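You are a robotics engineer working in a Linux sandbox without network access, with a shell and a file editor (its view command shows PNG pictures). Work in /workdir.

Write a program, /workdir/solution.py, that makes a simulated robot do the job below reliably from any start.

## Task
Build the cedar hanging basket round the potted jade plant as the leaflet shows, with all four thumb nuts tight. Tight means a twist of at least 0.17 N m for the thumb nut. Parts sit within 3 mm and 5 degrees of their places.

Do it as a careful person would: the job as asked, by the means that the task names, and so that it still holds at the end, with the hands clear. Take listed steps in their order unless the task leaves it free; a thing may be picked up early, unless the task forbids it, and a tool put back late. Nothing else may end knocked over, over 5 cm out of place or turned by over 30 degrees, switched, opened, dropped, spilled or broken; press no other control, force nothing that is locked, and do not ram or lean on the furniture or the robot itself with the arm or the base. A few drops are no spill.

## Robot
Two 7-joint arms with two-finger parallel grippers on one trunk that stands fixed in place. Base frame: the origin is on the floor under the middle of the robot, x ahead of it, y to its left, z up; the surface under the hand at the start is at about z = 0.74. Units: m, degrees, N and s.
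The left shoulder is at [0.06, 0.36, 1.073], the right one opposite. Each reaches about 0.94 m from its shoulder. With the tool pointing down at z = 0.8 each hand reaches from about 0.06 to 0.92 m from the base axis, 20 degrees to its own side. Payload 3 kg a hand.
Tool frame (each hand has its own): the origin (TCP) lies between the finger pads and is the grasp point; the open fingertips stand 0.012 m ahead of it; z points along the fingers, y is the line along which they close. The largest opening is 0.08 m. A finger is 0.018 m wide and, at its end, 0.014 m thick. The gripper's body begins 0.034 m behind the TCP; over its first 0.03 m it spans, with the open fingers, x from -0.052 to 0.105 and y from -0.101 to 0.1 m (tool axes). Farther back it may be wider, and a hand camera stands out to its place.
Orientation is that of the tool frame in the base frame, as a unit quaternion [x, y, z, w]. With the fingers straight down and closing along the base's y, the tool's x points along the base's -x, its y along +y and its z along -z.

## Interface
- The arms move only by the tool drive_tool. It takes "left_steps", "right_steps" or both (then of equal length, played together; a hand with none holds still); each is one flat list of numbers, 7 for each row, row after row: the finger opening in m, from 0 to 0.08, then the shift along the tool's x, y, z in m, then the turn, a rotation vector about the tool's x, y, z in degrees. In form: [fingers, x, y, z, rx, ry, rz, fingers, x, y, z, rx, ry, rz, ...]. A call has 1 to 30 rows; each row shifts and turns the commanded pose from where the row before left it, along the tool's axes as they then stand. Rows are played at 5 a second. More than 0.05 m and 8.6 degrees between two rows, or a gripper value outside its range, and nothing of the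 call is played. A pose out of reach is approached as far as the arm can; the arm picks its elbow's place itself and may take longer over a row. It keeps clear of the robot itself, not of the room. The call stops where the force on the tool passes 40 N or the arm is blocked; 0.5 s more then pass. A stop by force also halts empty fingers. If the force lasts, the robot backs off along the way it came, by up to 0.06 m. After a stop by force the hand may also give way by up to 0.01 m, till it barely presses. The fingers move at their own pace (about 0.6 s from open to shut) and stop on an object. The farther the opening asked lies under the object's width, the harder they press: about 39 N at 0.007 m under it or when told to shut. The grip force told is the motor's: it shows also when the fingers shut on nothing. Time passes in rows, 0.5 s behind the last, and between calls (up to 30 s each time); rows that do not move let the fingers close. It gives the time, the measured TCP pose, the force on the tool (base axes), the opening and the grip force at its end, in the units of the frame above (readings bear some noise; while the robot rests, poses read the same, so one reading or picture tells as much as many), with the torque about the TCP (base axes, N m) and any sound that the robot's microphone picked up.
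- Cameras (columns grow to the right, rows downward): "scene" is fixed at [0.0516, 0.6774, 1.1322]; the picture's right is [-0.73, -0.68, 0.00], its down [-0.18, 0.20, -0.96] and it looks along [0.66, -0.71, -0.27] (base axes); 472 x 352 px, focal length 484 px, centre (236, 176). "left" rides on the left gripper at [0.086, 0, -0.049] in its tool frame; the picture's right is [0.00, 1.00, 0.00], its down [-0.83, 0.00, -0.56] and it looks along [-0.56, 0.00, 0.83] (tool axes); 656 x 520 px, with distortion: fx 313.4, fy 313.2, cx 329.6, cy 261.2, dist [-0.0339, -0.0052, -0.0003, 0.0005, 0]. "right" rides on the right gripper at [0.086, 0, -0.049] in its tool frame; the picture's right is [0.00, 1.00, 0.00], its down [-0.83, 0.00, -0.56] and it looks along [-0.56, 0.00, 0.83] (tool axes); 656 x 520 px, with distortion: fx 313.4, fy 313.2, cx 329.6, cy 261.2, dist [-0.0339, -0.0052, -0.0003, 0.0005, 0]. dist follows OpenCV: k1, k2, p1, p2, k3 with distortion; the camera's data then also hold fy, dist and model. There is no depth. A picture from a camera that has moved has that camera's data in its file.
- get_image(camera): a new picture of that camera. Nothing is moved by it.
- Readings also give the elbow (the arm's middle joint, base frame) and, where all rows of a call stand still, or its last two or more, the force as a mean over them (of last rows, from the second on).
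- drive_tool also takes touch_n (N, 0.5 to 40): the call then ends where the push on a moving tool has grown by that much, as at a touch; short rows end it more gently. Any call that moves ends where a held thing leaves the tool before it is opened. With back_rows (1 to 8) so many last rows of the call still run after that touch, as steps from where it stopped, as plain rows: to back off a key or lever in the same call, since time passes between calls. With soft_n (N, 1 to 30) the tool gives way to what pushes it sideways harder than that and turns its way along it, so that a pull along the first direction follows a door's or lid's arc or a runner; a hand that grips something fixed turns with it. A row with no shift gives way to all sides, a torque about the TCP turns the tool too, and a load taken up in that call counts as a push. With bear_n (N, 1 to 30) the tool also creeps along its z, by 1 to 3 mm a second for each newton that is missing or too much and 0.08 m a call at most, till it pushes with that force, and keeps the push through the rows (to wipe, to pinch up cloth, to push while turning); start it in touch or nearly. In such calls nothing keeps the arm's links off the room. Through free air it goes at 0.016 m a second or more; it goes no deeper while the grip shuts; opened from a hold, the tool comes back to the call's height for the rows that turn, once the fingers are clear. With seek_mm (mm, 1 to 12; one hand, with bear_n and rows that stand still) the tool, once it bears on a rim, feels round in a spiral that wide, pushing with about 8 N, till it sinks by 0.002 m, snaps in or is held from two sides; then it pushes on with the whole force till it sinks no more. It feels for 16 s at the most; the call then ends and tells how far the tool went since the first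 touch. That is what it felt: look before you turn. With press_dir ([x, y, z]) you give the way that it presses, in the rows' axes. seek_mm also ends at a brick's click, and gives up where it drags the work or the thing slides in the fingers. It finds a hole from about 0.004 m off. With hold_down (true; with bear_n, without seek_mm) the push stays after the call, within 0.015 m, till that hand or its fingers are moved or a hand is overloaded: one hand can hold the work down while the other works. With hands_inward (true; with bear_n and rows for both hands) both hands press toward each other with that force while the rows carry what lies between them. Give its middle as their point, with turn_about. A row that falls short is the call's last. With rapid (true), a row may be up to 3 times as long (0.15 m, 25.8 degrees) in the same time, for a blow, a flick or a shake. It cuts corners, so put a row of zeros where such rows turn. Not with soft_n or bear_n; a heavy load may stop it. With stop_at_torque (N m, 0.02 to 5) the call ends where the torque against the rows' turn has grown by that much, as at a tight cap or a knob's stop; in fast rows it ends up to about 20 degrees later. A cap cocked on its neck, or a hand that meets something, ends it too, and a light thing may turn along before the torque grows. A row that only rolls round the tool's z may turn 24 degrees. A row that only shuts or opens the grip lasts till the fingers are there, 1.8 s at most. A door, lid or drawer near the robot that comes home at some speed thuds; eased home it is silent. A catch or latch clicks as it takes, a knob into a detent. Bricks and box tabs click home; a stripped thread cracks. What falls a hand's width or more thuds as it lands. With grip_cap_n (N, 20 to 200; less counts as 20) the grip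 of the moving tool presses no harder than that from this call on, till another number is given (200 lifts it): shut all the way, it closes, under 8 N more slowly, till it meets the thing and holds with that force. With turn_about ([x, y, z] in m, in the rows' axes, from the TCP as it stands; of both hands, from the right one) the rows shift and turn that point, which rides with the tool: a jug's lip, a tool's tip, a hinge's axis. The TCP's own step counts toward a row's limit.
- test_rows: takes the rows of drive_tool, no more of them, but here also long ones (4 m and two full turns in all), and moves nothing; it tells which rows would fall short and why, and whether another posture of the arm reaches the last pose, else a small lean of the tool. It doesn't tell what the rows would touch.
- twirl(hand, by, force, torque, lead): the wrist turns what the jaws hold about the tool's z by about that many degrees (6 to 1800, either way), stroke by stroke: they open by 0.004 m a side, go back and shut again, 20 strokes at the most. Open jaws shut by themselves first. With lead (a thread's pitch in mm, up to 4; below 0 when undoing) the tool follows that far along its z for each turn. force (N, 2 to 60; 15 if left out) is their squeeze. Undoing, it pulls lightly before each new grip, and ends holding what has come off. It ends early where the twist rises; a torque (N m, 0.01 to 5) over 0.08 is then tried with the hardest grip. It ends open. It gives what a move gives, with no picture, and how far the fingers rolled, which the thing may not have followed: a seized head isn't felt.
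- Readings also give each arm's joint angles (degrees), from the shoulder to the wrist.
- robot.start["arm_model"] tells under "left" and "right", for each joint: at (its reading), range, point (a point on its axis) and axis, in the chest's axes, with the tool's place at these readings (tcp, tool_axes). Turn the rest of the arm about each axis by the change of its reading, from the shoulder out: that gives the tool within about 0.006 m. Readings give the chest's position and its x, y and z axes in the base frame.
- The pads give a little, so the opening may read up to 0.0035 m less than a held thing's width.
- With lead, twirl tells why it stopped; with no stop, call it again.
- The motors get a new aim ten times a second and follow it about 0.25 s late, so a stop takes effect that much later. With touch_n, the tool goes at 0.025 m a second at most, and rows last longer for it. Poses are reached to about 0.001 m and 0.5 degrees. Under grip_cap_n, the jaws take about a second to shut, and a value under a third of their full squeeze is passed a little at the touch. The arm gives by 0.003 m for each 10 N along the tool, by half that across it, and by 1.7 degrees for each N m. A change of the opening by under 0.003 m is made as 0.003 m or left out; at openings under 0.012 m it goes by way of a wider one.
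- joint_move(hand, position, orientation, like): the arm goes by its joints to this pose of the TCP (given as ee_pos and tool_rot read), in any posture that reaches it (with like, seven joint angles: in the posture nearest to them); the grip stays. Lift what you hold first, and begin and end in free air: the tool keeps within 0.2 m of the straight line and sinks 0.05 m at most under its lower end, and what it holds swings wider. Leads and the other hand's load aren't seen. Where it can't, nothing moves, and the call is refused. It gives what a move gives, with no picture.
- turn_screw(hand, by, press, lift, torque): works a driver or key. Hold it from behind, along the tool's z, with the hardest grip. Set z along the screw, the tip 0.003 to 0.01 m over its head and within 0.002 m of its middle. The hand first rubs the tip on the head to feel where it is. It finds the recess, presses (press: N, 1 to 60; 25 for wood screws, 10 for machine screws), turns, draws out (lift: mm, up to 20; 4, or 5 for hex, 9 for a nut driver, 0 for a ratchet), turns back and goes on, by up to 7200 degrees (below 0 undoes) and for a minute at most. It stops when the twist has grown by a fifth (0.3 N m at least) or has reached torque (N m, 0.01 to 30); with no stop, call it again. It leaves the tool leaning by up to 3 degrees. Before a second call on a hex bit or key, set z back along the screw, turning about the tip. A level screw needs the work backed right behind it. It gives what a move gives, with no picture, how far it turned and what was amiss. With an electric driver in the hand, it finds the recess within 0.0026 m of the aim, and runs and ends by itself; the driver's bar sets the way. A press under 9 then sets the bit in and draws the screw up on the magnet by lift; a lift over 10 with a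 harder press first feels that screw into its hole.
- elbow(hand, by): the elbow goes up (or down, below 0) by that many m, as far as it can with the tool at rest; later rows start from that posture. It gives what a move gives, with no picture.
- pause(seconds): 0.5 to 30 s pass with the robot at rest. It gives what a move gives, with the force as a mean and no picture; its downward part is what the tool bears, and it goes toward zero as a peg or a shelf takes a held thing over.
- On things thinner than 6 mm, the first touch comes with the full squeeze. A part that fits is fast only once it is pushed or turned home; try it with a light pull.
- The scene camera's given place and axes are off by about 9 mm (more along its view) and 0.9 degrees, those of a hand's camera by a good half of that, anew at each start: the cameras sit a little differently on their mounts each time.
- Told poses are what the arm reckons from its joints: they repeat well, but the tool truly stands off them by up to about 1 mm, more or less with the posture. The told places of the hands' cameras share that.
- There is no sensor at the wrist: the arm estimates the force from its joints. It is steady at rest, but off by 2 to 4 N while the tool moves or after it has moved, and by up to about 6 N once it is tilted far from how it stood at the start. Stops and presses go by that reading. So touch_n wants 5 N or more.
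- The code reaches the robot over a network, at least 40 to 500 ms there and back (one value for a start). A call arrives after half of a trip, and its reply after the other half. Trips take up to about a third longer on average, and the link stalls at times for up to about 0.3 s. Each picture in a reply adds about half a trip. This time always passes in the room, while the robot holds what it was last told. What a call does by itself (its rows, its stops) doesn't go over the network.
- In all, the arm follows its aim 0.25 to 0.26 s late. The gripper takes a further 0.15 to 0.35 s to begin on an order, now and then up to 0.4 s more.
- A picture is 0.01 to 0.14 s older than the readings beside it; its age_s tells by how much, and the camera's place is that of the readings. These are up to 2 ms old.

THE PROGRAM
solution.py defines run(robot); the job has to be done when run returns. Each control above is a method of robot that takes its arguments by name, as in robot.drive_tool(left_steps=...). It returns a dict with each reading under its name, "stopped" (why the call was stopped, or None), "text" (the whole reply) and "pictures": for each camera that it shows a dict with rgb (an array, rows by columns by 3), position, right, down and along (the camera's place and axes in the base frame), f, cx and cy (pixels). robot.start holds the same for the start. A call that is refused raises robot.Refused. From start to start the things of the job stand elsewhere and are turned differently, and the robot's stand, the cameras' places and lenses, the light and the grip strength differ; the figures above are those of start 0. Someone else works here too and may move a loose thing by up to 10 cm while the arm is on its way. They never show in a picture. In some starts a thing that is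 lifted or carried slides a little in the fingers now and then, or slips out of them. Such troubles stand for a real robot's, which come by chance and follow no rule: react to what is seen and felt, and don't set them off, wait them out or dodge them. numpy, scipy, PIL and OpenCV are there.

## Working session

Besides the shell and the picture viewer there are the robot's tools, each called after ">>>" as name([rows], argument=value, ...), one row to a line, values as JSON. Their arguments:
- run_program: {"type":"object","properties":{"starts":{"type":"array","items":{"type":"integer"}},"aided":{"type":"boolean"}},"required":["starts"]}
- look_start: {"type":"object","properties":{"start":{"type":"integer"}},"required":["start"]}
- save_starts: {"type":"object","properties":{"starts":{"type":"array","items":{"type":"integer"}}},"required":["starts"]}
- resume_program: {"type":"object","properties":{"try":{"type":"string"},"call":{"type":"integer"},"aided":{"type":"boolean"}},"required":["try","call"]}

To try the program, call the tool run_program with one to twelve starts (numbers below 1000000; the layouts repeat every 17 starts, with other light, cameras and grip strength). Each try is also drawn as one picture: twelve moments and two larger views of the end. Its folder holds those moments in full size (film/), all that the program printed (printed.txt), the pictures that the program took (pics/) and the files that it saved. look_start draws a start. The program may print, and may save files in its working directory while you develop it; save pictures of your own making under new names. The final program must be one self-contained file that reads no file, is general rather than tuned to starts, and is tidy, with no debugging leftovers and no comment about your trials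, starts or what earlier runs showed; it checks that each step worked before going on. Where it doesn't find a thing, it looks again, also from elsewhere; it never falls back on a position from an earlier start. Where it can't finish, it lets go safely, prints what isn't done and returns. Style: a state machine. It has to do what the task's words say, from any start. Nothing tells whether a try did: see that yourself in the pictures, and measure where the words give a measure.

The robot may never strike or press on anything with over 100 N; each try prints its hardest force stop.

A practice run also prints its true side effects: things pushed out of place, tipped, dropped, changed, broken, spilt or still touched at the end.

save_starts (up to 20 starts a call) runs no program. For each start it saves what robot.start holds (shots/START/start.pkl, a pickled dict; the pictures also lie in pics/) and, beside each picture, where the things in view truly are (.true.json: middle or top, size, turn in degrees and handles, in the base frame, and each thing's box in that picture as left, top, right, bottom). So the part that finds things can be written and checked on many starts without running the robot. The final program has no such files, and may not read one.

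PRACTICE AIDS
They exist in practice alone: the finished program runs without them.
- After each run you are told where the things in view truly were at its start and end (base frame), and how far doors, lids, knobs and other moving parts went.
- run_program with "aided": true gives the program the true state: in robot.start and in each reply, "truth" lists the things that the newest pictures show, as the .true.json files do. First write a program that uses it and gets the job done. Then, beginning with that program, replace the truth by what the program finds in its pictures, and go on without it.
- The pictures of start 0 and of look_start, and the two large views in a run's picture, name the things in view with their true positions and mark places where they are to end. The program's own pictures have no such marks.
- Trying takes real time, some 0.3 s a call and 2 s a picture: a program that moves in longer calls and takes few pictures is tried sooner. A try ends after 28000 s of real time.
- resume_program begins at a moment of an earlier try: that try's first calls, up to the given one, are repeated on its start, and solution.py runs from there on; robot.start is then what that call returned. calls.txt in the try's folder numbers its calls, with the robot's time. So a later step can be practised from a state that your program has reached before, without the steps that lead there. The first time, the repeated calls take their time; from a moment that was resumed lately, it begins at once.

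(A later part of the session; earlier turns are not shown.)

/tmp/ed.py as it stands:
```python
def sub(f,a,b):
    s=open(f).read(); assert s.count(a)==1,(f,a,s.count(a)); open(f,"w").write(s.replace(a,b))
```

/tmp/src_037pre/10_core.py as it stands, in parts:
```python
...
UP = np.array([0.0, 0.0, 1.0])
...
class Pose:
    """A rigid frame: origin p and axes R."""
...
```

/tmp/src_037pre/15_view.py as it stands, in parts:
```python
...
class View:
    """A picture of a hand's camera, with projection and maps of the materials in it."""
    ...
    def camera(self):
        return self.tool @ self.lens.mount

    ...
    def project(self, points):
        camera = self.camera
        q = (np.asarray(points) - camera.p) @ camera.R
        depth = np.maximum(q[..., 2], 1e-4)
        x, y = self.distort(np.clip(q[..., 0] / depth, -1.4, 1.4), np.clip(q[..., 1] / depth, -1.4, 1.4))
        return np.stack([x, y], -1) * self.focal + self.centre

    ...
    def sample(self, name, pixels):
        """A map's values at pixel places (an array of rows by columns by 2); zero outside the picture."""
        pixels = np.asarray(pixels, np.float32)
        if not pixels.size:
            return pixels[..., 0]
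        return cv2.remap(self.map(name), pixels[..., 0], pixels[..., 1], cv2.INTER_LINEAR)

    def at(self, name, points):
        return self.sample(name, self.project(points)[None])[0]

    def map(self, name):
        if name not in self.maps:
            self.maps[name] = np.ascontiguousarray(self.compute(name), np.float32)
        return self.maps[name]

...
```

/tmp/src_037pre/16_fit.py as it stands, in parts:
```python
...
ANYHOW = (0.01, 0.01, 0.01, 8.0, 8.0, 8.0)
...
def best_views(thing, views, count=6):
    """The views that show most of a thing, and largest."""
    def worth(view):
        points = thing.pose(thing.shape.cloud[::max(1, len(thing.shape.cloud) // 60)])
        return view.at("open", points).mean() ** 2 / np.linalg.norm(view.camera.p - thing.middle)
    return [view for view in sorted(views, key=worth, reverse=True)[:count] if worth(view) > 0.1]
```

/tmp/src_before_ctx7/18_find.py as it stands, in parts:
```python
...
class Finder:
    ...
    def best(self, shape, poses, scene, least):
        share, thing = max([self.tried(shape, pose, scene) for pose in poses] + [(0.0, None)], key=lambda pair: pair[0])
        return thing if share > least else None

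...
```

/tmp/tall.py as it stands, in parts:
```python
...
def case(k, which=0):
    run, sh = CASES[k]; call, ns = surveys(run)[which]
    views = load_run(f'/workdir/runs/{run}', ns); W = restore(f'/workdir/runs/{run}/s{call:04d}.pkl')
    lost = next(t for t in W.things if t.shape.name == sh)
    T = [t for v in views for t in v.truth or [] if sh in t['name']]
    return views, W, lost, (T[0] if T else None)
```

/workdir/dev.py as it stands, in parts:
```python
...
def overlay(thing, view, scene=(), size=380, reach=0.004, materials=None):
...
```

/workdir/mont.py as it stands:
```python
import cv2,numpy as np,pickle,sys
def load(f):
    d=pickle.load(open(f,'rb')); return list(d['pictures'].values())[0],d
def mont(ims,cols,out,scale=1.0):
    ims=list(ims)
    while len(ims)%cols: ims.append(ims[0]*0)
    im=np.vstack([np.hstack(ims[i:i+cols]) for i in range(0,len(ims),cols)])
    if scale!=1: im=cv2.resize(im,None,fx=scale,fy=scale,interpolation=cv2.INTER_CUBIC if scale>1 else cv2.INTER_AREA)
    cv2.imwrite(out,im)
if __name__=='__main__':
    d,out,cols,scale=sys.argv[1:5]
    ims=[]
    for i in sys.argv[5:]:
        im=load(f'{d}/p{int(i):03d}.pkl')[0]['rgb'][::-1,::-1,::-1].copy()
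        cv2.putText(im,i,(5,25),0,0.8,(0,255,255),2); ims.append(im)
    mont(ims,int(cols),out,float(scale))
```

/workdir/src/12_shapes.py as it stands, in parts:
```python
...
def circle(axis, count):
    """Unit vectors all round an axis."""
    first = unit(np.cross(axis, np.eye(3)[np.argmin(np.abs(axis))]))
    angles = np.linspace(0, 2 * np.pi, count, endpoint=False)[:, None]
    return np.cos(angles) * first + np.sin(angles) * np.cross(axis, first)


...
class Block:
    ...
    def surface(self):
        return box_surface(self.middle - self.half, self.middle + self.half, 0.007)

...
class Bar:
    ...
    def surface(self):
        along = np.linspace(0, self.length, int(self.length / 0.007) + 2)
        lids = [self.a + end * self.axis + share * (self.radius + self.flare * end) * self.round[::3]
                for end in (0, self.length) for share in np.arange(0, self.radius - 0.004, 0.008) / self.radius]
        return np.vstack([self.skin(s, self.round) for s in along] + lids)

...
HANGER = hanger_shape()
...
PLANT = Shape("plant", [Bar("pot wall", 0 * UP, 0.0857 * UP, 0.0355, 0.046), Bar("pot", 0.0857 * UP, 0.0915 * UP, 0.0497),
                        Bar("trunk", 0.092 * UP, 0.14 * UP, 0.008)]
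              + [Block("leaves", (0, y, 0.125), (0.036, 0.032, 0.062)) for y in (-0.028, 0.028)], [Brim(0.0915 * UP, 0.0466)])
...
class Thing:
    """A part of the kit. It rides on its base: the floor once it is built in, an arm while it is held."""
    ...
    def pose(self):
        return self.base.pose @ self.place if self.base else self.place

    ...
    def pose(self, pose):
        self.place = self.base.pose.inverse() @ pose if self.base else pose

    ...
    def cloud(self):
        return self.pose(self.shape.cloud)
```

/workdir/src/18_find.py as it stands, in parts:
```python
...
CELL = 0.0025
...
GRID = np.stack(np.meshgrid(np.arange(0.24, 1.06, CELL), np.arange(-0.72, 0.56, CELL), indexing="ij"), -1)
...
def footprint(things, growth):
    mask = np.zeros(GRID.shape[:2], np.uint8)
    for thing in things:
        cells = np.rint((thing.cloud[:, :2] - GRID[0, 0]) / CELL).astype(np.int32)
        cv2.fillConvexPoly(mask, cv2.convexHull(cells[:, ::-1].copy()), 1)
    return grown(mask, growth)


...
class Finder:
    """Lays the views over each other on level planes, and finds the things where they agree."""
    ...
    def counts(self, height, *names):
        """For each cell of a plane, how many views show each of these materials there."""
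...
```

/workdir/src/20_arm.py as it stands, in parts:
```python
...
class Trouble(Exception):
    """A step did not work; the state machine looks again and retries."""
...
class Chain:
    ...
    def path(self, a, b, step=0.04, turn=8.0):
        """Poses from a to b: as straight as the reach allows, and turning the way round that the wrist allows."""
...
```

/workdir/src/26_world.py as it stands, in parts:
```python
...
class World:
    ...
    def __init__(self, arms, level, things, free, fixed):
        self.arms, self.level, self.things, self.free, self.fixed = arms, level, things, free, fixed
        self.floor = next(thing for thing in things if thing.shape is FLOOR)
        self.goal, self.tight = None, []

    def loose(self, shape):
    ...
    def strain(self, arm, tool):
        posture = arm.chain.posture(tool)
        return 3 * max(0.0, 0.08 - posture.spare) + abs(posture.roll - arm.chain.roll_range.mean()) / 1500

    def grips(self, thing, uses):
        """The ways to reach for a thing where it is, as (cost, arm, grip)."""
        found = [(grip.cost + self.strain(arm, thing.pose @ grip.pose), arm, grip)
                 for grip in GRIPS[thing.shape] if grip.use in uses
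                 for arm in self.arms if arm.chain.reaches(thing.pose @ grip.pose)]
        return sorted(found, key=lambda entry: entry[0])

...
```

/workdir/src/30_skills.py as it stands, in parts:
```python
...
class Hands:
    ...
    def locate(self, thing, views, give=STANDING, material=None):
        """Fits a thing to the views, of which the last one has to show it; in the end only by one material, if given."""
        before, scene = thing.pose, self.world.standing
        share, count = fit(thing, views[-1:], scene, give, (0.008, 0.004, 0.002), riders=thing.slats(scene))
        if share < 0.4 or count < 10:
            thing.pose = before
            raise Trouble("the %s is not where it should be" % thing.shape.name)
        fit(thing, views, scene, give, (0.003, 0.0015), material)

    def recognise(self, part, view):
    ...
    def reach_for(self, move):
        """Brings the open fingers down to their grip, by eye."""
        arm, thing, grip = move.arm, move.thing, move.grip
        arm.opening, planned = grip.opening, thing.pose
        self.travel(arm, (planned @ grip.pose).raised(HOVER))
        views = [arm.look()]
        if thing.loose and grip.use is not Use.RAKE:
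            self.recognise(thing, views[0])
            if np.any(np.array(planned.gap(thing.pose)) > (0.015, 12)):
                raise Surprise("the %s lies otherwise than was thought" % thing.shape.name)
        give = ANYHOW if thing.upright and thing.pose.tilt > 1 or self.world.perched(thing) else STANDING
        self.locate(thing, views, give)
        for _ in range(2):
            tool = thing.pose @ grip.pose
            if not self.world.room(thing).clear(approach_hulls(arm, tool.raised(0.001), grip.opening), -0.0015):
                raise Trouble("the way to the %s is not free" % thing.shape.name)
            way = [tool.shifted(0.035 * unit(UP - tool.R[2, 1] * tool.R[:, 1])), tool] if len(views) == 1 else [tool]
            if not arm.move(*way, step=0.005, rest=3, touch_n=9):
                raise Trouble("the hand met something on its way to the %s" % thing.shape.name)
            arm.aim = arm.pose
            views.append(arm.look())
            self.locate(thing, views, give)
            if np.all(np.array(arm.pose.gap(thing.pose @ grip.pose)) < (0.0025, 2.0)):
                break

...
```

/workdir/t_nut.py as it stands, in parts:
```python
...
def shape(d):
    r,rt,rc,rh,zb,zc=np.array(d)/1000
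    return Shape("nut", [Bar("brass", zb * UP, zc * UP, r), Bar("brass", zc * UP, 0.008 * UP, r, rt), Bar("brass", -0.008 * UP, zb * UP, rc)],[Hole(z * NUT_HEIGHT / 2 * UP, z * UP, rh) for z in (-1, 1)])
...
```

```bash
cd /workdir; cat src/x_log.py; cat src/x_e7.py; cat res.sh mk.sh; cat devw.py; cat dev.py
```

```text
import pickle, time, builtins, os, copy, traceback
_LOG = open("log.txt", "w")
_CLOCK = [0.0]; _CALLS = [0]; _JOB = []; _TRUTH = [None]
def log(*a):
    _LOG.write("%7.1f " % _CLOCK[0] + " ".join(str(x) for x in a) + "\n"); _LOG.flush()
np.set_printoptions(precision=4, suppress=True, linewidth=200)
_read, _fit, _locate, _watch = Arm.read, fit, Hands.locate, Hands.watch
_COUNT = [0]
_NAMES = {"floor": "basket floor", "slat": "cedar slat", "plant": "potted jade plant", "hanger": "basket hanger", "nut": "thumb nut"}
def _look2(self):
    r = self.robot.get_image(camera=self.name)
    v = View(r["pictures"][self.name], self.pose, self.width, self.lens)
    _COUNT[0] += 1; v.number = _COUNT[0]; _TRUTH[0] = r.get("truth")
    pic = dict(r["pictures"][self.name]); pic["rgb"] = cv2.imencode(".png", pic["rgb"], [cv2.IMWRITE_PNG_COMPRESSION, 1])[1]
    l = self.lens; told = self.pose; self.pose = v.tool
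    W = _JOB[0].world if _JOB else None
    world = [(t.shape.name, t.pose.p, t.pose.R) for t in W.things] if W else []
    held = [i for i, t in enumerate(W.things) if t is self.load] if W else []
    pickle.dump(dict(hand=self.name, picture=pic, p=told.p, R=told.R, width=self.width, truth=r.get("truth"), clock=_CLOCK[0], world=world, held=held,
                     lens=(l.mount.p, l.mount.R, l.told_axes, l.balance)), open("v%03d.pkl" % _COUNT[0], "wb"))
    log("  look", _COUNT[0], self.name)
    return v
def _read2(self, reply):
    _read(self, reply); _CLOCK[0] = reply["clock"]
    extra = {k: v for k, v in reply.items() if not k.startswith(("left", "right", "chest")) and k not in ("stops so far", "text", "pictures", "truth", "clock", "stopped", "arm_model", "scene")}
    log("    .", _CALLS[0], self.name[0], self.pose.p, "yaw %.1f tilt %.1f" % (wrap(self.pose.yaw + 180), 180 - self.pose.tilt), "F", np.array(reply[self.name + "_contact_force"]), "Tz %.2f" % self.torque[2], "w", self.width, "g%.0f" % reply[self.name + "_gripper_force"],
        "q", np.round(reply[self.name + '_joint angles']).astype(int), "el %.2f" % ((np.array(reply[self.name + "_elbow"]) - self.chain.shoulder) @ heading(bearing(self.chain.posture(self.pose).wrist.p - self.chain.shoulder) + 90)), "STOP " + str(self.stopped) if self.stopped else "", extra or "",
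        {k: v for k, v in reply.items() if "short" in k} or "")
def truth_of(thing):
    T = [t for t in (_TRUTH[0] or []) if t["name"] == _NAMES[thing.shape.name]]
    if not T: return ""
    t = min(T, key=lambda t: np.linalg.norm(thing.middle - t["centre"]))
    return "ERR %s yaw %.1f tilt %.1f/%s" % (np.round(1000 * (thing.middle - t["centre"]), 1), wrap(thing.pose.yaw - t["yaw"], 180), thing.pose.tilt, t["tilt"])
_QUIET = [False]
def fit(thing, views, *a, **k):
    before = thing.pose; r = _fit(thing, views, *a, **k)
    if not _QUIET[0]:
        t = before.twist_to(thing.pose)
        log("      fit", thing.shape.name, "held" if k.get("frame") else [v.number for v in views], "%.2f/%d" % r, "by", np.round(1000 * t[:3], 1), np.round(np.degrees(t[3:]), 1), truth_of(thing))
    return r
Arm.look, Arm.read = _look2, _read2
def _traced(cls, name, show=lambda *a, **k: "", after=None):
    old = getattr(cls, name)
    def new(self, *a, **k):
        log(name.upper(), show(*a, **k)); r = old(self, *a, **k)
        if after: log("  ->", name, after(r))
        return r
    setattr(cls, name, new)
def _say(m): return "%s %s %s %s yaw %.0f -> %s yaw %.0f open %.3f" % (m.arm.name, m.grip.use.name, m.thing.shape.name, m.thing.pose.p, m.thing.pose.yaw, m.goal.p, m.goal.yaw, m.grip.opening)
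for _n in ("perform", "build_in", "start_nut"): _traced(Hands, _n, _say)
_traced(Hands, "line_up", after=lambda r: np.round(1000 * r, 2))
_traced(Hands, "tighten", lambda nut: nut.pose.p)
_traced(Hands, "put_away")
_SHAPES = {s.name: s for s in KIT}
def _dump(job, state):
    W = job.world
    if not W or any(a.load for a in job.arms): return
    pickle.dump(dict(state=state, level=W.level, free=np.packbits(W.free), fixed=W.fixed.astype(np.float32), goal=W.goal and (W.goal.p, W.goal.R), troubles=job.troubles,
                     things=[(t.shape.name, t.place.p, t.place.R, t.base is not None, t in W.tight) for t in W.things],
                     arms=[(a.pose.p, a.pose.R, a.opening, a.lens.mount.p, a.lens.mount.R, a.lens.told_axes, a.lens.balance) for a in job.arms], start=job.start),
                open("s%04d.pkl" % _CALLS[0], "wb"))
def _stated(name):
    old = getattr(Job, name)
    def new(self):
        log("STATE", name, "call", _CALLS[0]); _dump(self, name.upper()); _QUIET[0] = name == "survey"; t = time.process_time()
        try: return old(self)
        except (Trouble, self.robot.Refused) as e:
            log("TROUBLE", e, "|", " ".join("%s:%d" % (f.name, f.lineno) for f in traceback.extract_tb(e.__traceback__)[1:] if f.name != "new")); raise
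        finally:
            if name == "survey" and self.world:
                for x in self.world.things: log("      ", x.shape.name, x.pose.p, "%.0f %.0f" % (x.pose.yaw, x.pose.tilt), "built" if x.base else "")
    setattr(Job, name, new)
for _s in State:
    if _s is not State.DONE: _stated(_s.name.lower())
class _Counted:
    def __init__(self, robot): self._r = robot
    def __getattr__(self, name):
        x = getattr(self._r, name)
        if name in ("start", "Refused"): return x
        def call(*a, **k):
            _CALLS[0] += 1
            return x(*a, **k)
        return call
def restore(robot, path):
    d = pickle.load(open(path, "rb")); now = robot.start
    class R:
        start = d["start"]
    job = Job(R); job.robot = robot; job.start = d["start"]; job.troubles = d["troubles"]
    for a, (p, R_, o, mp, mR, ta, b) in zip(job.arms, d["arms"]):
        a.robot = robot; a.angles = np.array(now[a.name + "_joint angles"], float); a.aim = a.pose = Pose(p, R_); a.opening = a.width = o; a.lens.mount = Pose(mp, mR); a.lens.told_axes = ta; a.lens.balance = b
    things = [Thing(_SHAPES[n], Pose(p, R_)) for n, p, R_, _, _ in d["things"]]
    W = job.world = World(job.arms, d["level"], things, np.unpackbits(d["free"])[:GRID[..., 0].size].reshape(GRID.shape[:2]) > 0, d["fixed"].astype(float))
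    for t, x in zip(things, d["things"]):
        t.base = W.floor if x[3] else None
        if x[4]: W.tight.append(t)
    W.goal = d["goal"] and Pose(*d["goal"]); job.hands = Hands(W)
    return job, State[d["state"]]
RESUME = None; EXPERIMENT = None
def run(robot):
    robot = _Counted(robot)
    if RESUME:
        job, state = restore(robot, RESUME); _CALLS[0] = int(RESUME[-8:-4])
    else:
        job, state = Job(robot), State.SURVEY
        job.start = {k: v for k, v in robot.start.items() if k not in ("truth", "pictures")}
        job.start["pictures"] = {h: {k: v for k, v in robot.start["pictures"][h].items() if k != "rgb"} for h in HANDS}
    _JOB.append(job)
    try: EXPERIMENT(job, state) if EXPERIMENT else job.run(state)
    finally: log("END cpu %.0f" % time.process_time())
def EXPERIMENT(job, state):
    arm = next(a for a in job.arms if a.name == "right")
    def tell(what):
        r = arm.robot.get_image(camera="right"); arm.look()
        print(what, "w", arm.width, [(t["name"][-6:], np.round(t["centre"], 3), t["tilt"]) for t in r["truth"] if t["name"] in ("potted jade plant", "basket hanger")])
    # the hanger by its knob, camera under
    plant = flat_pose(0.579, -0.317, 0.7403, 80)
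    tool = plant @ Pose(np.array([0.048, 0, 0.086]), tool_axes(0, 0)) 
    tool = Pose(tool.p, tool_axes(80 - 90, 40))
    arm.opening = 0.02
    arm.go(tool.raised(0.12))
    ok = arm.move(tool, step=0.005, rest=3, touch_n=7)
    print("down", ok, arm.pose.p.round(4), tool.p.round(4))
    tell("at rim")
    arm.jaws(0.0)
    tell("shut")
    arm.go(arm.aim.raised(0.1))
    tell("lifted")
    arm.go(Pose(arm.aim.p + (-0.05, -0.05, 0), tool_axes(-10, -40)))
    tell("swung")
    arm.go(arm.aim.raised(0.03)); arm.go(arm.aim.raised(-0.03))
    tell("shaken")
    arm.go(Pose(arm.aim.p + (0.05, 0.05, 0), tool_axes(-10, 40)))
    tell("back")
    arm.move(tool, step=0.005, rest=3, touch_n=7)
    arm.jaws(0.02)
    arm.go(arm.aim.raised(0.12))
    tell("let go")
    arm.opening = 0.05
    tool = Pose(np.array([0.709, -0.502, 0.7403 + 0.193]), tool_axes(180 - 20, -55))
    arm.go(Pose(np.array([0.55, -0.45, 1.1]), tool_axes(-70, 0)))
    tool = Pose(tool.p, tool_axes(-20, 55))
    arm.go(tool.shifted(-0.08 * tool.R[:, 2]))
    ok = arm.move(tool, step=0.005, rest=3, touch_n=7)
    arm.jaws(0.0)
    tell("knob")
    arm.go(arm.aim.raised(0.1))
    tell("lifted")
    arm.go(Pose(arm.aim.p + (-0.15, 0, 0), tool_axes(-20, -45)))
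    tell("swung")
    arm.go(arm.aim.raised(0.03)); arm.go(arm.aim.raised(-0.03))
    tell("shaken")
    arm.go(Pose(arm.aim.p + (0.15, 0, 0), tool_axes(-20, 55)))
    tell("back")
#!/bin/bash
# res.sh RUN CALL [extra files]: build for resuming
f=$(ls /workdir/runs/$1*/s$(printf %04d $2).pkl); echo "RESUME = \"$f\"" > /tmp/x_res.py; shift; shift; ./mk.sh /tmp/x_res.py "$@"; echo $f
#!/bin/bash
# usage: mk.sh [extra files]   dev build with logging
cd /workdir; cat src/[0-9]*.py src/x_log.py "$@" > solution.py; python3 -m py_compile solution.py
from dev import *
SH={s.name:s for s in KIT}
def restore(path):
    d=pickle.load(open(path,"rb"))
    class R: start=d["start"]
    arms=[Arm(R,h) for h in HANDS]
    for a,(p,R_,o,mp,mR,ta,b) in zip(arms,d["arms"]): a.aim=a.pose=Pose(p,R_); a.opening=a.width=o
    things=[Thing(SH[n],Pose(p,R_)) for n,p,R_,_,_ in d["things"]]
    W=World(arms,d["level"],things,np.unpackbits(d["free"])[:GRID[...,0].size].reshape(GRID.shape[:2])>0,d["fixed"].astype(float))
    for t,x in zip(things,d["things"]): t.base=W.floor if x[3] else None
    return W
import sys, glob, pickle, json, os, re
import numpy as np, cv2
exec("".join(open(f).read() for f in sorted(glob.glob("/workdir/src/[0-9]*.py"))))
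np.set_printoptions(precision=4, suppress=True, linewidth=200)
from mont import mont
def log(*a): pass
def load_view(f, lenses=None):
    d = pickle.load(open(f, "rb")); pic = dict(d["picture"]); pic["rgb"] = cv2.imdecode(pic["rgb"], 1)
    lens = None if lenses is None else lenses.get(d["hand"])
    if lens is None:
        lens = Lens.__new__(Lens); lens.mount = Pose(d["lens"][0], d["lens"][1]); lens.told_axes = d["lens"][2]; lens.balance = d["lens"][3]
        if lenses is not None: lenses[d["hand"]] = lens
    v = View(pic, Pose(d["p"], d["R"]), d["width"], lens); v.hand = d["hand"]; v.truth = d["truth"]; v.clock = d["clock"]; v.number = int(f[-7:-4])
    v.world = [Thing({s.name: s for s in (FLOOR, SLAT, NUT, PLANT, HANGER)}[n], Pose(p, R)) for n, p, R in d.get("world", [])]
    v.load = [v.world[i] for i in d.get("held", [])]; v.held = [Thing(t.shape, t.pose) for t in v.load]
    for t in v.world:
        fl = next(x for x in v.world if x.shape is FLOOR)
        if t is not fl and t not in v.load and any((fl.pose.inverse() @ t.pose).gap(s)[0] < 0.004 for s in SEATS[t.shape]): t.rest_on(fl)
    return v
def rundir(n, start=None):
    return sorted(glob.glob("/workdir/runs/%03d_start%s" % (n, "*" if start is None else start)))[0]
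def load_run(d, numbers=None, share=True):
    lenses = {} if share else None
    fs = sorted(glob.glob(d + "/v[0-9]*.pkl")) if numbers is None else [d + "/v%03d.pkl" % i for i in numbers]
    return [load_view(f, lenses) for f in fs]
def upright(v, label=True):
    im = v.rgb[::-1, ::-1, ::-1].copy()
    if label: cv2.putText(im, str(v.number), (5, 25), 0, 0.8, (0, 255, 255), 2)
    return im
def overlay(thing, view, scene=(), size=380, reach=0.004, materials=None):
    e = Edges(thing, view, scene, reach, materials, thing.pose.p)
    px = view.project(thing.cloud); lo, hi = px.min(0), px.max(0); c = (lo + hi) / 2; h = min((hi - lo).max() / 2 + 8, 330); k = size / (2 * h)
    M = np.array([[-k, 0, size / 2 + k * c[0]], [0, -k, size / 2 + k * c[1]]])
    im = cv2.warpAffine(view.rgb[..., ::-1].copy(), M, (size, size), flags=cv2.INTER_CUBIC)
    for p, n, s in zip(e.pixels, e.normals, e.shift):
        a = M @ np.r_[p, 1]
        if np.isfinite(s):
            b = M @ np.r_[p + n * s, 1]; cv2.line(im, tuple((a * 16).astype(int)), tuple((b * 16).astype(int)), (0, 255, 255), 1, cv2.LINE_AA, 4)
        cv2.circle(im, tuple((a * 16).astype(int)), 16, (255, 255, 0) if np.isfinite(s) else (0, 0, 255), -1, cv2.LINE_AA, 4)
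    cv2.putText(im, str(view.number), (5, 20), 0, 0.6, (0, 255, 255), 1)
    return im
class FakeRobot:
    def __init__(self, n=0): self.start = pickle.load(open("/workdir/shots/%d/start.pkl" % n, "rb"))
if __name__ == "__main__":
    d, cols, scale = sys.argv[1:4]
    d = d if "/" in d else glob.glob("/workdir/runs/%s*" % d)[0]
    mont([upright(v) for v in load_run(d, [int(i) for i in sys.argv[4:]])], int(cols), "/workdir/v/m.png", float(scale))
```

```bash
cd /workdir; for r in 3001 3004 3002 3005 3000; do echo == $r; grep -n -B4 "FORCED" runs/040_start$r/log.txt | grep -v "fit\|look" | cut -c1-170 | tail -6; grep "BUILD_IN\|PERFORM" runs/040_start$r/log.txt | tail -1; done; cat runs/037_start2045/printed.txt | head -20; ls runs/037_start2045 | grep -v pkl
```

```text
== 3001
828-  767.3     . 447 r [ 0.5158 -0.2924  0.9134] yaw -3.4 tilt 0.2 F [ 1.6 -0.9 -3.3] Tz -0.16 w 0.0167 g22 q [ -5   1  13 144   0  35  12] el -0.00   
829-  768.5     . 448 r [ 0.5158 -0.2924  0.9134] yaw -3.4 tilt 0.2 F [ 1.7 -0.9 -3.4] Tz -0.18 w 0.0167 g22 q [ -5   1  13 144   0  35  12] el -0.00   
830-  769.6     . 449 r [ 0.5158 -0.2924  0.9134] yaw -3.4 tilt 0.2 F [ 1.6 -0.8 -3.4] Tz -0.19 w 0.0167 g22 q [ -5   1  13 144   0  35  12] el -0.00   
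831-  770.7     . 450 r [ 0.5158 -0.2924  0.9134] yaw -3.4 tilt 0.2 F [ 1.7 -0.9 -3.4] Tz -0.18 w 0.0167 g22 q [ -5   1  13 144   0  35  12] el -0.00   
832:  773.7     . 452 r [ 0.532  -0.268   0.9137] yaw -4.8 tilt 0.9 F [ 1.1 -1.7  0.2] Tz -0.12 w 0.0 g17 q [ -3   4  14 141  -3  36  18] el -0.00 STOP FORCED drop  
833:  773.7 TROUBLE the right hand was stopped: FORCED drop | plant:2469 build:2462 build_in:2207 <genexpr>:2207 enter:2180 line_up:2157 travel:2005 follow_route:1993 cru
  745.3 BUILD_IN right BUILD plant [ 0.5158 -0.292   0.7391] yaw 87 -> [ 0.5499 -0.0595  0.7516] yaw 85 open 0.040
== 3004
733:  771.6     . 415 l [0.5446 0.0869 0.9412] yaw -122.2 tilt 67.5 F [0.3 1.3 1.3] Tz 0.00 w 0.0196 g22 q [ 46  25   2 115 -65  82 -38] el 0.00 STOP FORCED drop  
734:  771.6 TROUBLE the left hand was stopped: FORCED drop | upright:2447 perform:2116 set_down:2098 travel:2005 follow_route:1993 cruise:1214 arrive:1186
--
1064- 1048.5 LINE_UP 
1065: 1054.6     . 567 r [ 0.5277 -0.1742  0.9856] yaw -4.4 tilt 0.9 F [ 1.5 -0.8  0.1] Tz -0.04 w 0.0 g17 q [  6  -1  15 134   2  47  25] el 0.00 STOP FORCED drop  
1066: 1054.6 TROUBLE the right hand was stopped: FORCED drop | plant:2469 build:2462 build_in:2207 <genexpr>:2207 enter:2180 line_up:2157 travel:2005 follow_route:1993 cr
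 1023.8 BUILD_IN right BUILD plant [ 0.5402 -0.4206  0.74  ] yaw -47 -> [ 0.5293 -0.1394  0.7517] yaw -94 open 0.040
== 3002
1201- 1309.0     . 676 l [0.4804 0.1491 0.8793] yaw -94.3 tilt 0.8 F [-0.1 -0.2 -1.2] Tz 0.15 w 0.016 g36 q [ 21   7   6 143  -1  31 -67] el 0.00   
1202: 1311.7     . 678 l [0.4812 0.1483 0.8773] yaw -94.5 tilt 0.3 F [ 0.1 -1.   6.2] Tz 0.11 w 0.0162 g36 q [ 21   7   6 143  -1  30 -67] el 0.00 STOP FORCED drop  
--
1227- 1328.6 LINE_UP 
1228: 1334.5     . 690 l [ 0.5672 -0.1243  0.9902] yaw -90.2 tilt 0.6 F [ 1.  -1.  -0.7] Tz 0.06 w 0.0 g25 q [ 34  32  12  86  -7  64 -43] el 0.02 STOP FORCED drop  
1229: 1334.5 TROUBLE the left hand was stopped: FORCED drop | plant:2469 build:2462 build_in:2207 <genexpr>:2207 enter:2180 line_up:2157 travel:2005 follow_route:1993 cru
 1316.0 BUILD_IN left BUILD plant [0.4813 0.1545 0.7395] yaw -4 -> [ 0.5686 -0.1235  0.752 ] yaw -0 open 0.040
== 3005
--
1505- 1786.5 LINE_UP 
1506- 1793.2     . 861 r [ 0.5286 -0.1529  1.1678] yaw 89.7 tilt 0.3 F [-2.2 -2.1  1.7] Tz -0.24 w 0.0048 g29 q [  5 -10  17 115   3  74 -68] el 0.02   
1507- 1794.9     . 862 r [ 0.5284 -0.1526  1.1675] yaw 89.7 tilt 0.3 F [-1.   0.8 -0.5] Tz -0.24 w 0.0048 g29 q [ 18  -9   5 115   1  74 -67] el 0.00   
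1508: 1798.0     . 864 r [ 0.5299 -0.0828  1.1678] yaw 89.7 tilt 0.2 F [-1.6  1.3  0.5] Tz -0.23 w 0.0 g23 q [ 21  -3   9 108   1  75 -60] el 0.00 STOP FORCED drop  
1509: 1798.0 TROUBLE the right hand was stopped: FORCED drop | hanger:2472 build:2462 build_in:2207 <genexpr>:2207 enter:2180 line_up:2157 travel:2005 follow_route:1993 c
 1763.1 BUILD_IN right BUILD hanger [ 0.7453 -0.4529  0.7394] yaw 90 -> [ 0.5299 -0.0811  0.8315] yaw 90 open 0.030
== 3000
1469- 1636.4 LINE_UP 
1470- 1643.6     . 836 r [ 0.5422 -0.1307  1.1675] yaw 85.5 tilt 0.2 F [-1.3  0.7 -3.4] Tz 0.08 w 0.0047 g39 q [  6  -6  19 110   2  75 -62] el 0.01   
1471- 1645.1     . 837 r [ 0.542  -0.1305  1.1673] yaw 85.7 tilt 0.2 F [-0.1  1.9 -3.4] Tz 0.06 w 0.0047 g39 q [ 15  -5  10 110   1  75 -61] el 0.00   
1472- 1646.3     . 838 r [ 0.5421 -0.1305  1.1674] yaw 85.7 tilt 0.2 F [-1.3  1.4 -3. ] Tz 0.13 w 0.0047 g39 q [ 24  -5   1 110   0  75 -60] el 0.00   
1473: 1649.3     . 840 r [ 0.549  -0.0607  1.1683] yaw 85.5 tilt 0.2 F [-1.7 -1.3 -0.4] Tz -0.02 w 0.0 g30 q [ 27   2   5 102   0  76 -54] el -0.00 STOP FORCED drop  
1474: 1649.3 TROUBLE the right hand was stopped: FORCED drop | hanger:2472 build:2462 build_in:2207 <genexpr>:2207 enter:2180 line_up:2157 travel:2005 follow_route:1993 c
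 1615.3 BUILD_IN right BUILD hanger [ 0.8076 -0.5058  0.74  ] yaw 103 -> [ 0.5495 -0.0597  0.8318] yaw 85 open 0.030
Trouble (stack the slats): the plant is not where it should be
Trouble (find the parts): not found: plant
Trouble (find the parts): not found: plant
Trouble (find the parts): not found: plant
Trouble (find the parts): not found: plant
Trouble (find the parts): not found: plant
Not done: 3 x slat not built in
Not done: 1 x plant not built in
Not done: 1 x hanger not built in
Not done: 4 x nut not built in
Not done: 4 x nut not tight
calls.txt
film
film.png
log.txt
pics
printed.txt
solution.py
```

```bash
cd /workdir; python3 - <<'E'
import sys; sys.path.insert(0,'/tmp')
from ed import sub
sub('src/30_skills.py','''        if share < 0.4 or count < 10:
            thing.pose = before
            raise Trouble("the %s is not where it should be" % thing.shape.name)
''','''        if share < 0.4 or count < 10:
            thing.pose = before
            if count >= 10 or len(views) == 1:
                raise Trouble("the %s is not where it should be" % thing.shape.name)
''')
sub('src/30_skills.py','''        """Fits a thing to the views, of which the last one has to show it; in the end only by one material, if given."""''','''        """Fits a thing to the views, in the end only by one material, if given. The last view must not belie it."""''')
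sub('src/30_skills.py','''        arm.opening, planned = grip.opening, thing.pose
''','''        arm.opening, planned = grip.opening, thing.pose
        self.world.attempts.append((arm, grip, planned.p))
''')
sub('src/26_world.py','''        self.goal, self.tight = None, []
''','''        self.goal, self.tight, self.attempts = None, [], []
''')
sub('src/26_world.py','''        """The ways to reach for a thing where it is, as (cost, arm, grip)."""
        found = [(grip.cost + self.strain(arm, thing.pose @ grip.pose), arm, grip)
''','''        """The ways to reach for a thing where it is, as (cost, arm, grip). One that was tried there before costs more."""
        tried = [(arm, grip) for arm, grip, place in self.attempts if np.linalg.norm(place - thing.pose.p) < 0.008]
        found = [(grip.cost + self.strain(arm, thing.pose @ grip.pose) + 0.3 * tried.count((arm, grip)), arm, grip)
''')
E
cat > /tmp/t2.py <<'E'
import sys; sys.path.insert(0,'/tmp')
from tall import *
ims=[]
for k in ('2045','3001','3004','3002','3005'):
    views,W,lost,T=case(k); print(k,T)
    c=np.array(T['centre'])
    vs=sorted(views,key=lambda v:-v.at('open',c[None])[0]/np.linalg.norm(v.camera.p-c))[:4]
    for v in vs:
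        px=v.project(c); h=0.13*313/np.linalg.norm(v.camera.p-c); kk=300/(2*h)
        M=np.array([[-kk,0,150+kk*px[0]],[0,-kk,150+kk*px[1]]])
        ims.append(cv2.warpAffine(v.rgb[...,::-1].copy(),M,(300,300),flags=cv2.INTER_CUBIC))
mont(ims,4,'/workdir/v/m.png',1.0)
E
python3 /tmp/t2.py
```

```text
2045 NoneTraceback (most recent call last):
  File "/tmp/t2.py", line 6, in <module>
    c=np.array(T['centre'])
               ~^^^^^^^^^^
TypeError: 'NoneType' object is not subscriptable
```

View /workdir/v/m.png

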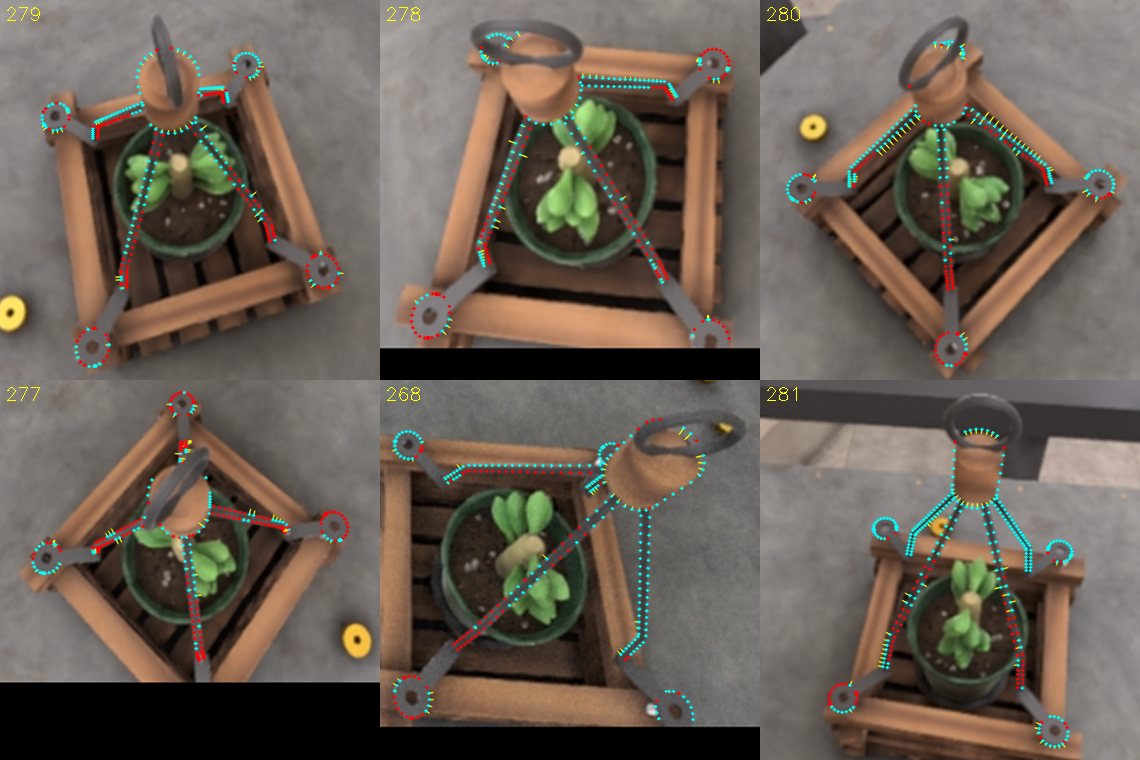

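```bash
cd /workdir; sed -i 's|    c=np.array(T\[.centre.\])|    c=np.array(T["centre"]) if T else np.r_[GRID[np.unravel_index(cv2.blur(Finder(views,W.level).evidence(0.05,"green"),(21,21)).argmax(),GRID.shape[:2])],0.79]; print(c)|' /tmp/t2.py; python3 /tmp/t2.py
```

```text
2045 None
[ 0.5325 -0.36    0.79  ]
3001 {'name': 'potted jade plant', 'centre': [0.271, -0.394, 0.787], 'size': [0.1, 0.1, 0.156], 'yaw': 77.0, 'tilt': 81, 'foot_top_z': [0.707, 0.868]}
[ 0.271 -0.394  0.787]
3004 {'name': 'potted jade plant', 'centre': [0.513, -0.394, 0.787], 'size': [0.1, 0.1, 0.156], 'yaw': -95.0, 'tilt': 81, 'foot_top_z': [0.726, 0.849]}
[ 0.513 -0.394  0.787]
3002 {'name': 'potted jade plant', 'centre': [0.562, -0.146, 0.831], 'size': [0.1, 0.1, 0.156], 'yaw': 10.0, 'tilt': 39, 'foot_top_z': [0.733, 0.929]}
[ 0.562 -0.146  0.831]
3005 {'name': 'basket hanger', 'centre': [0.557, -0.353, 0.79], 'size': [0.181, 0.181, 0.243], 'yaw': -92.0, 'tilt': 108, 'foot_top_z': [0.666, 0.913]}
[ 0.557 -0.353  0.79 ]
```

View /workdir/v/m.png

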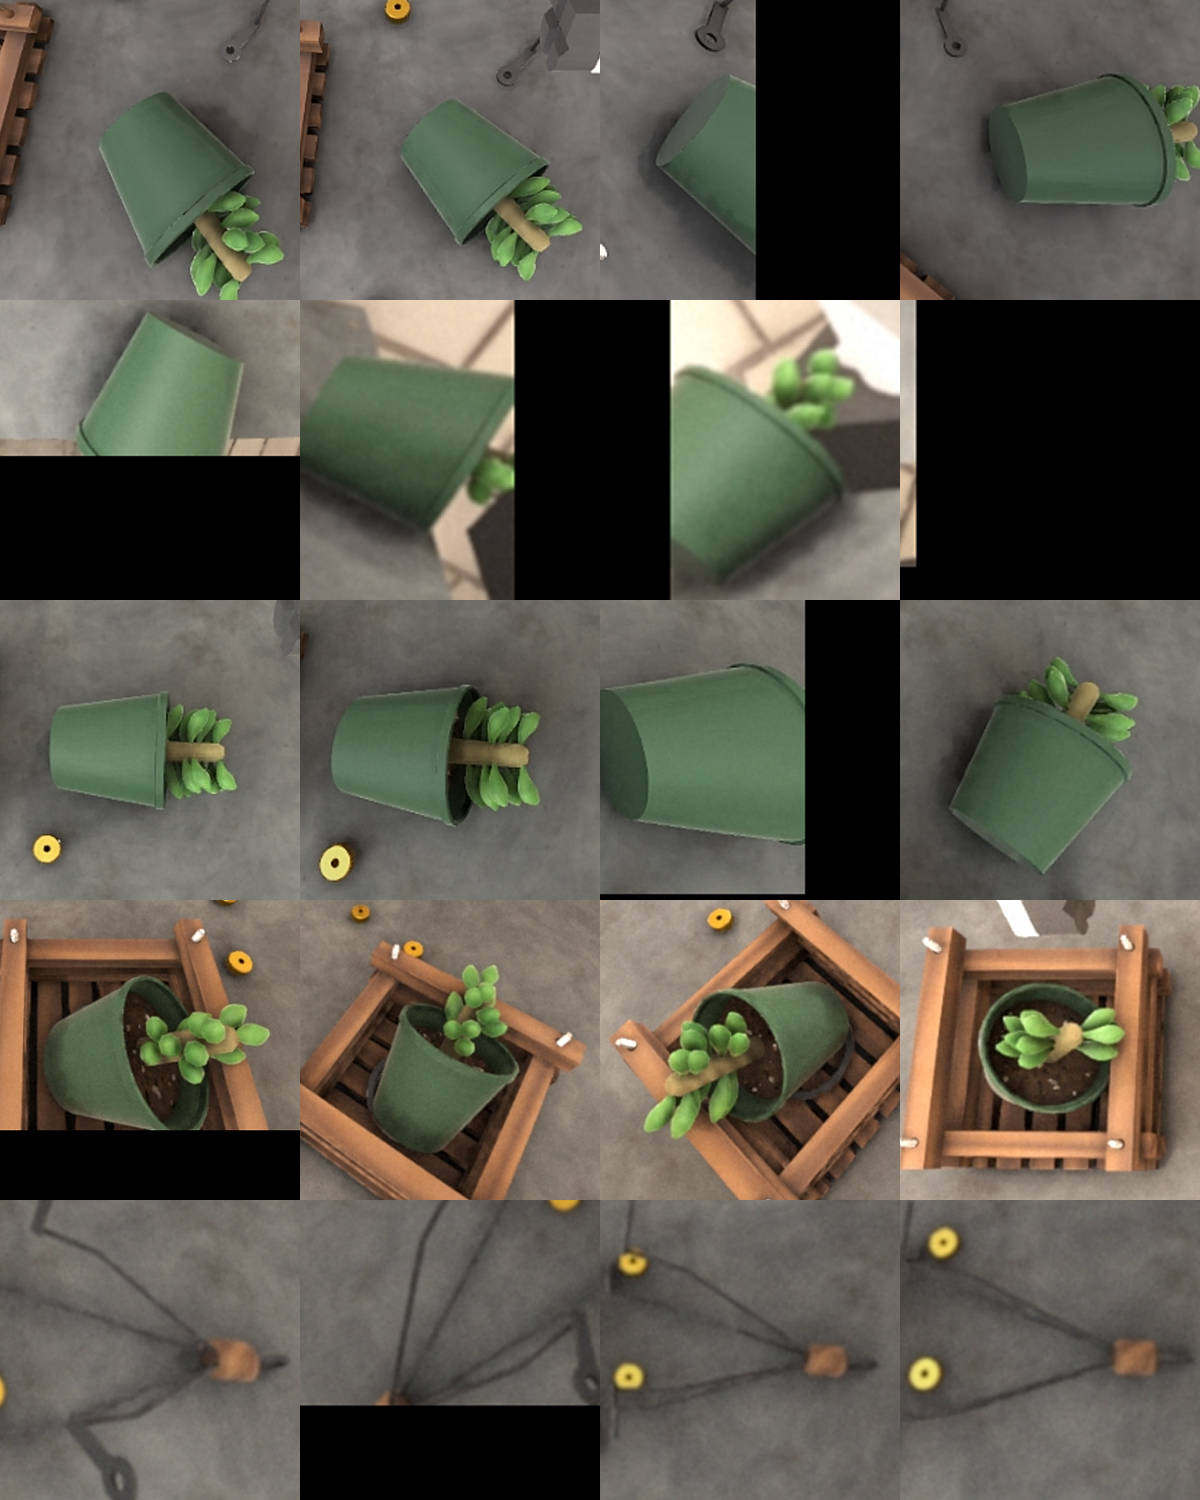

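```bash
cd /workdir; cat > /tmp/t3.py <<'E'
import sys; sys.path.insert(0,'/tmp')
from tall import *
import dev
_c=View.compute
def compute(self,name):
    if name=='haze': return 2*cv2.GaussianBlur(self.map('wire'),(0,0),5)+self.map('wire')
    return _c(self,name)
View.compute=compute
def pts(shape,*mats,n=40):
    P=np.vstack([p.surface() for p in shape.solids if p.material in mats]); return P[np.linspace(0,len(P)-1,n).astype(int)]
def ring(r,z,n): return r*circle(UP,n)+z*UP
wall=np.vstack([ring(r,z,8) for r,z in ((0.033,0.002),(0.038,0.04),(0.046,0.086))])
outside=np.vstack([ring(r,z,8) for r,z in ((0.025,-0.01),(0.046,0.0),(0.051,0.04),(0.06,0.086))])
leaves=np.array([[0,y,z] for y in (-0.028,0.028) for z in (0.11,0.125,0.14)])
legs=np.array([p.a+t*(p.b-p.a) for p in HANGER.solids if p.material in('iron',) and p.radius<0.003 for t in np.arange(0.01,p.length,0.022)/p.length])
loop=np.array([p.a for p in HANGER.solids if p.material=='loop'])
knob=np.vstack([ring(0.01,z,4) for z in (0.175,0.205)])
SIGNS={PLANT:[('green',wall,1),('green',outside,-0.7),('green',leaves,0.3)],HANGER:[('wood',knob,0.5),('haze',legs,2),('haze',loop,0.4)]}
ANCH={PLANT:('green',0.05,0.03),HANGER:('wood',0.19,0.01)}
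def shares(F,name,points):
    hits=seen=0
    for v in F.views:
        px=v.project(points); sh=v.sample('open',px); hits=hits+sh*v.sample(name,px); seen=seen+sh
    return hits/(seen+1.5)
def anchors(F,shape,scene,count=3):
    name,h,r=ANCH[shape]; found=[]
    known=np.vstack([t.cloud for t in scene])
    for z in np.arange(r+0.005,0.2 if shape is PLANT else 0.34,0.01):
        hits,seen=F.counts(z,name,'open'); n=2*int(r/CELL)+1
        m=cv2.blur(hits/(seen+1.5),(n,n))*~footprint([t for t in scene if t.cloud[:,2].max()>F.level+z-0.02 and name=='wood'],0.01)
        i=np.unravel_index(m.argmax(),m.shape); found.append((m.max(),np.r_[GRID[i],F.level+z]))
    out=[]
    for s,p in sorted(found,key=lambda e:-e[0]):
        if all(np.linalg.norm(p-q)>0.03 for q in out) and len(out)<count: out.append(p); print('anchor',round(float(s),2),p)
    return out
def tumbled(F,shape,scene):
    rng=np.random.default_rng(0); h=ANCH[shape][1]; out=[]
    def score(P,R):
        axes=R.as_matrix()
        return sum(w*shares(F,name,P[:,None]+np.einsum('nij,mj->nmi',axes,pts-h*UP)).mean(1) for name,pts,w in SIGNS[shape])
    for a in anchors(F,shape,scene,2):
        R=Rotation.random(4000,random_state=0); P=np.tile(a,(4000,1))
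        for k,size in enumerate(np.geomspace(1,0.15,10)):
            S=score(P,R); best=np.argsort(-S)[:40]; pick=np.tile(best,10); move=size*(np.arange(400)>=40)[:,None]
            top=(S[best[0]],Pose(P[best[0]],R[best[0]].as_matrix())@Pose(-h*UP))
            P=P[pick]+0.006*move*rng.normal(size=(400,3)); R=Rotation.from_rotvec(0.12*move*rng.normal(size=(400,3)))*R[pick]
        out.append(top)
    return out
if __name__=='__main__':
  ims=[]
  for k in sys.argv[1:]:
    views,W,lost,T=case(k); print('==',k,T and (T['centre'],T['yaw'],T['tilt'])); F=Finder(views,W.level); scene=[t for t in W.things if t is not lost]
    t=time.process_time(); res=tumbled(F,lost.shape,scene); print('cpu',time.process_time()-t)
    for s,p in res:
        th=Thing(lost.shape,p); print('  %.3f'%s,th.middle,'yaw %.0f tilt %.0f'%(p.yaw,p.tilt))
        r=F.tried(th,p,scene,ANYHOW); r=F.tried(th,r.pose,scene,ANYHOW); th.pose=r.pose; print('     fit %.2f'%r.share,th.middle,'yaw %.0f tilt %.0f'%(th.pose.yaw,th.pose.tilt))
    th=Thing(lost.shape,max(res,key=lambda e:e[0])[1])
    ims+=[overlay(th,v,scene,300) for v in (best_views(th,views)*4)[:4]]
  mont(ims,4,'/workdir/v/m.png',1.0)
E
python3 /tmp/t3.py 2045 3001 3004 3002 3005 3000
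```

```text
== 2045 None
anchor 0.83 [ 0.5225 -0.37    0.7853]
anchor 0.79 [ 0.515  -0.375   0.8153]
cpu 3.8311796740000004
  0.784 [ 0.4933 -0.396   0.787 ] yaw 122 tilt 83
     fit 0.62 [ 0.496  -0.3959  0.7871] yaw 122 tilt 83
  0.647 [ 0.5195 -0.3747  0.798 ] yaw 144 tilt 162
     fit 0.26 [ 0.5235 -0.3755  0.8043] yaw 144 tilt 157
== 3001 ([0.271, -0.394, 0.787], 77.0, 81)
anchor 0.4 [ 0.295  -0.4125  0.7741]
anchor 0.4 [ 0.3125 -0.405   0.8041]
cpu 3.5270097650000007
  0.548 [ 0.2718 -0.4267  0.7706] yaw 128 tilt 111
     fit 0.18 [ 0.2732 -0.4252  0.7708] yaw 130 tilt 109
  0.566 [ 0.296  -0.402   0.7727] yaw -141 tilt 131
     fit 0.19 [ 0.2945 -0.4011  0.7687] yaw -141 tilt 132
== 3004 ([0.513, -0.394, 0.787], -95.0, 81)
anchor 0.87 [ 0.5175 -0.345   0.795 ]
anchor 0.82 [ 0.5175 -0.365   0.825 ]
cpu 3.6219526230000003
  0.808 [ 0.5123 -0.3927  0.7867] yaw -137 tilt 84
     fit 0.68 [ 0.5126 -0.3932  0.7865] yaw -132 tilt 83
  0.642 [ 0.5062 -0.3717  0.7857] yaw -58 tilt 162
     fit 0.21 [ 0.5066 -0.3752  0.7866] yaw -58 tilt 165
== 3002 ([0.562, -0.146, 0.831], 10.0, 39)
anchor 0.7 [ 0.5625 -0.1125  0.8045]
anchor 0.68 [ 0.5625 -0.11    0.8345]
cpu 3.4302078960000006
  0.618 [ 0.5609 -0.1474  0.8312] yaw -173 tilt 34
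     fit 0.61 [ 0.5617 -0.1465  0.831 ] yaw -175 tilt 39
  0.538 [ 0.5649 -0.1354  0.8116] yaw -176 tilt 138
     fit 0.18 [ 0.5658 -0.1361  0.8192] yaw -175 tilt 148
== 3005 ([0.557, -0.353, 0.79], -92.0, 108)
anchor 0.86 [ 0.5925 -0.1175  0.8744]
anchor 0.79 [ 0.5525 -0.415   0.7844]
cpu 5.748754346999998
  0.882 [ 0.5527 -0.0885  0.8146] yaw -69 tilt 48
     fit 0.08 [ 0.5533 -0.0897  0.8091] yaw -65 tilt 42
  1.104 [ 0.5556 -0.3552  0.7891] yaw 89 tilt 106
     fit 0.58 [ 0.5558 -0.3548  0.789 ] yaw 88 tilt 108
== 3000 ([0.547, -0.065, 0.969], 86.0, 0)
anchor 0.83 [ 0.545 -0.065  1.025]
anchor 0.8 [ 0.61   -0.0975  0.875 ]
cpu 5.595759685000001
  1.222 [ 0.5467 -0.0653  0.9664] yaw 86 tilt 0
     fit 0.41 [ 0.5469 -0.065   0.9675] yaw 86 tilt 0
  0.860 [ 0.5631 -0.064   0.8743] yaw 65 tilt 111
     fit 0.12 [ 0.5621 -0.0652  0.8758] yaw 63 tilt 108
```

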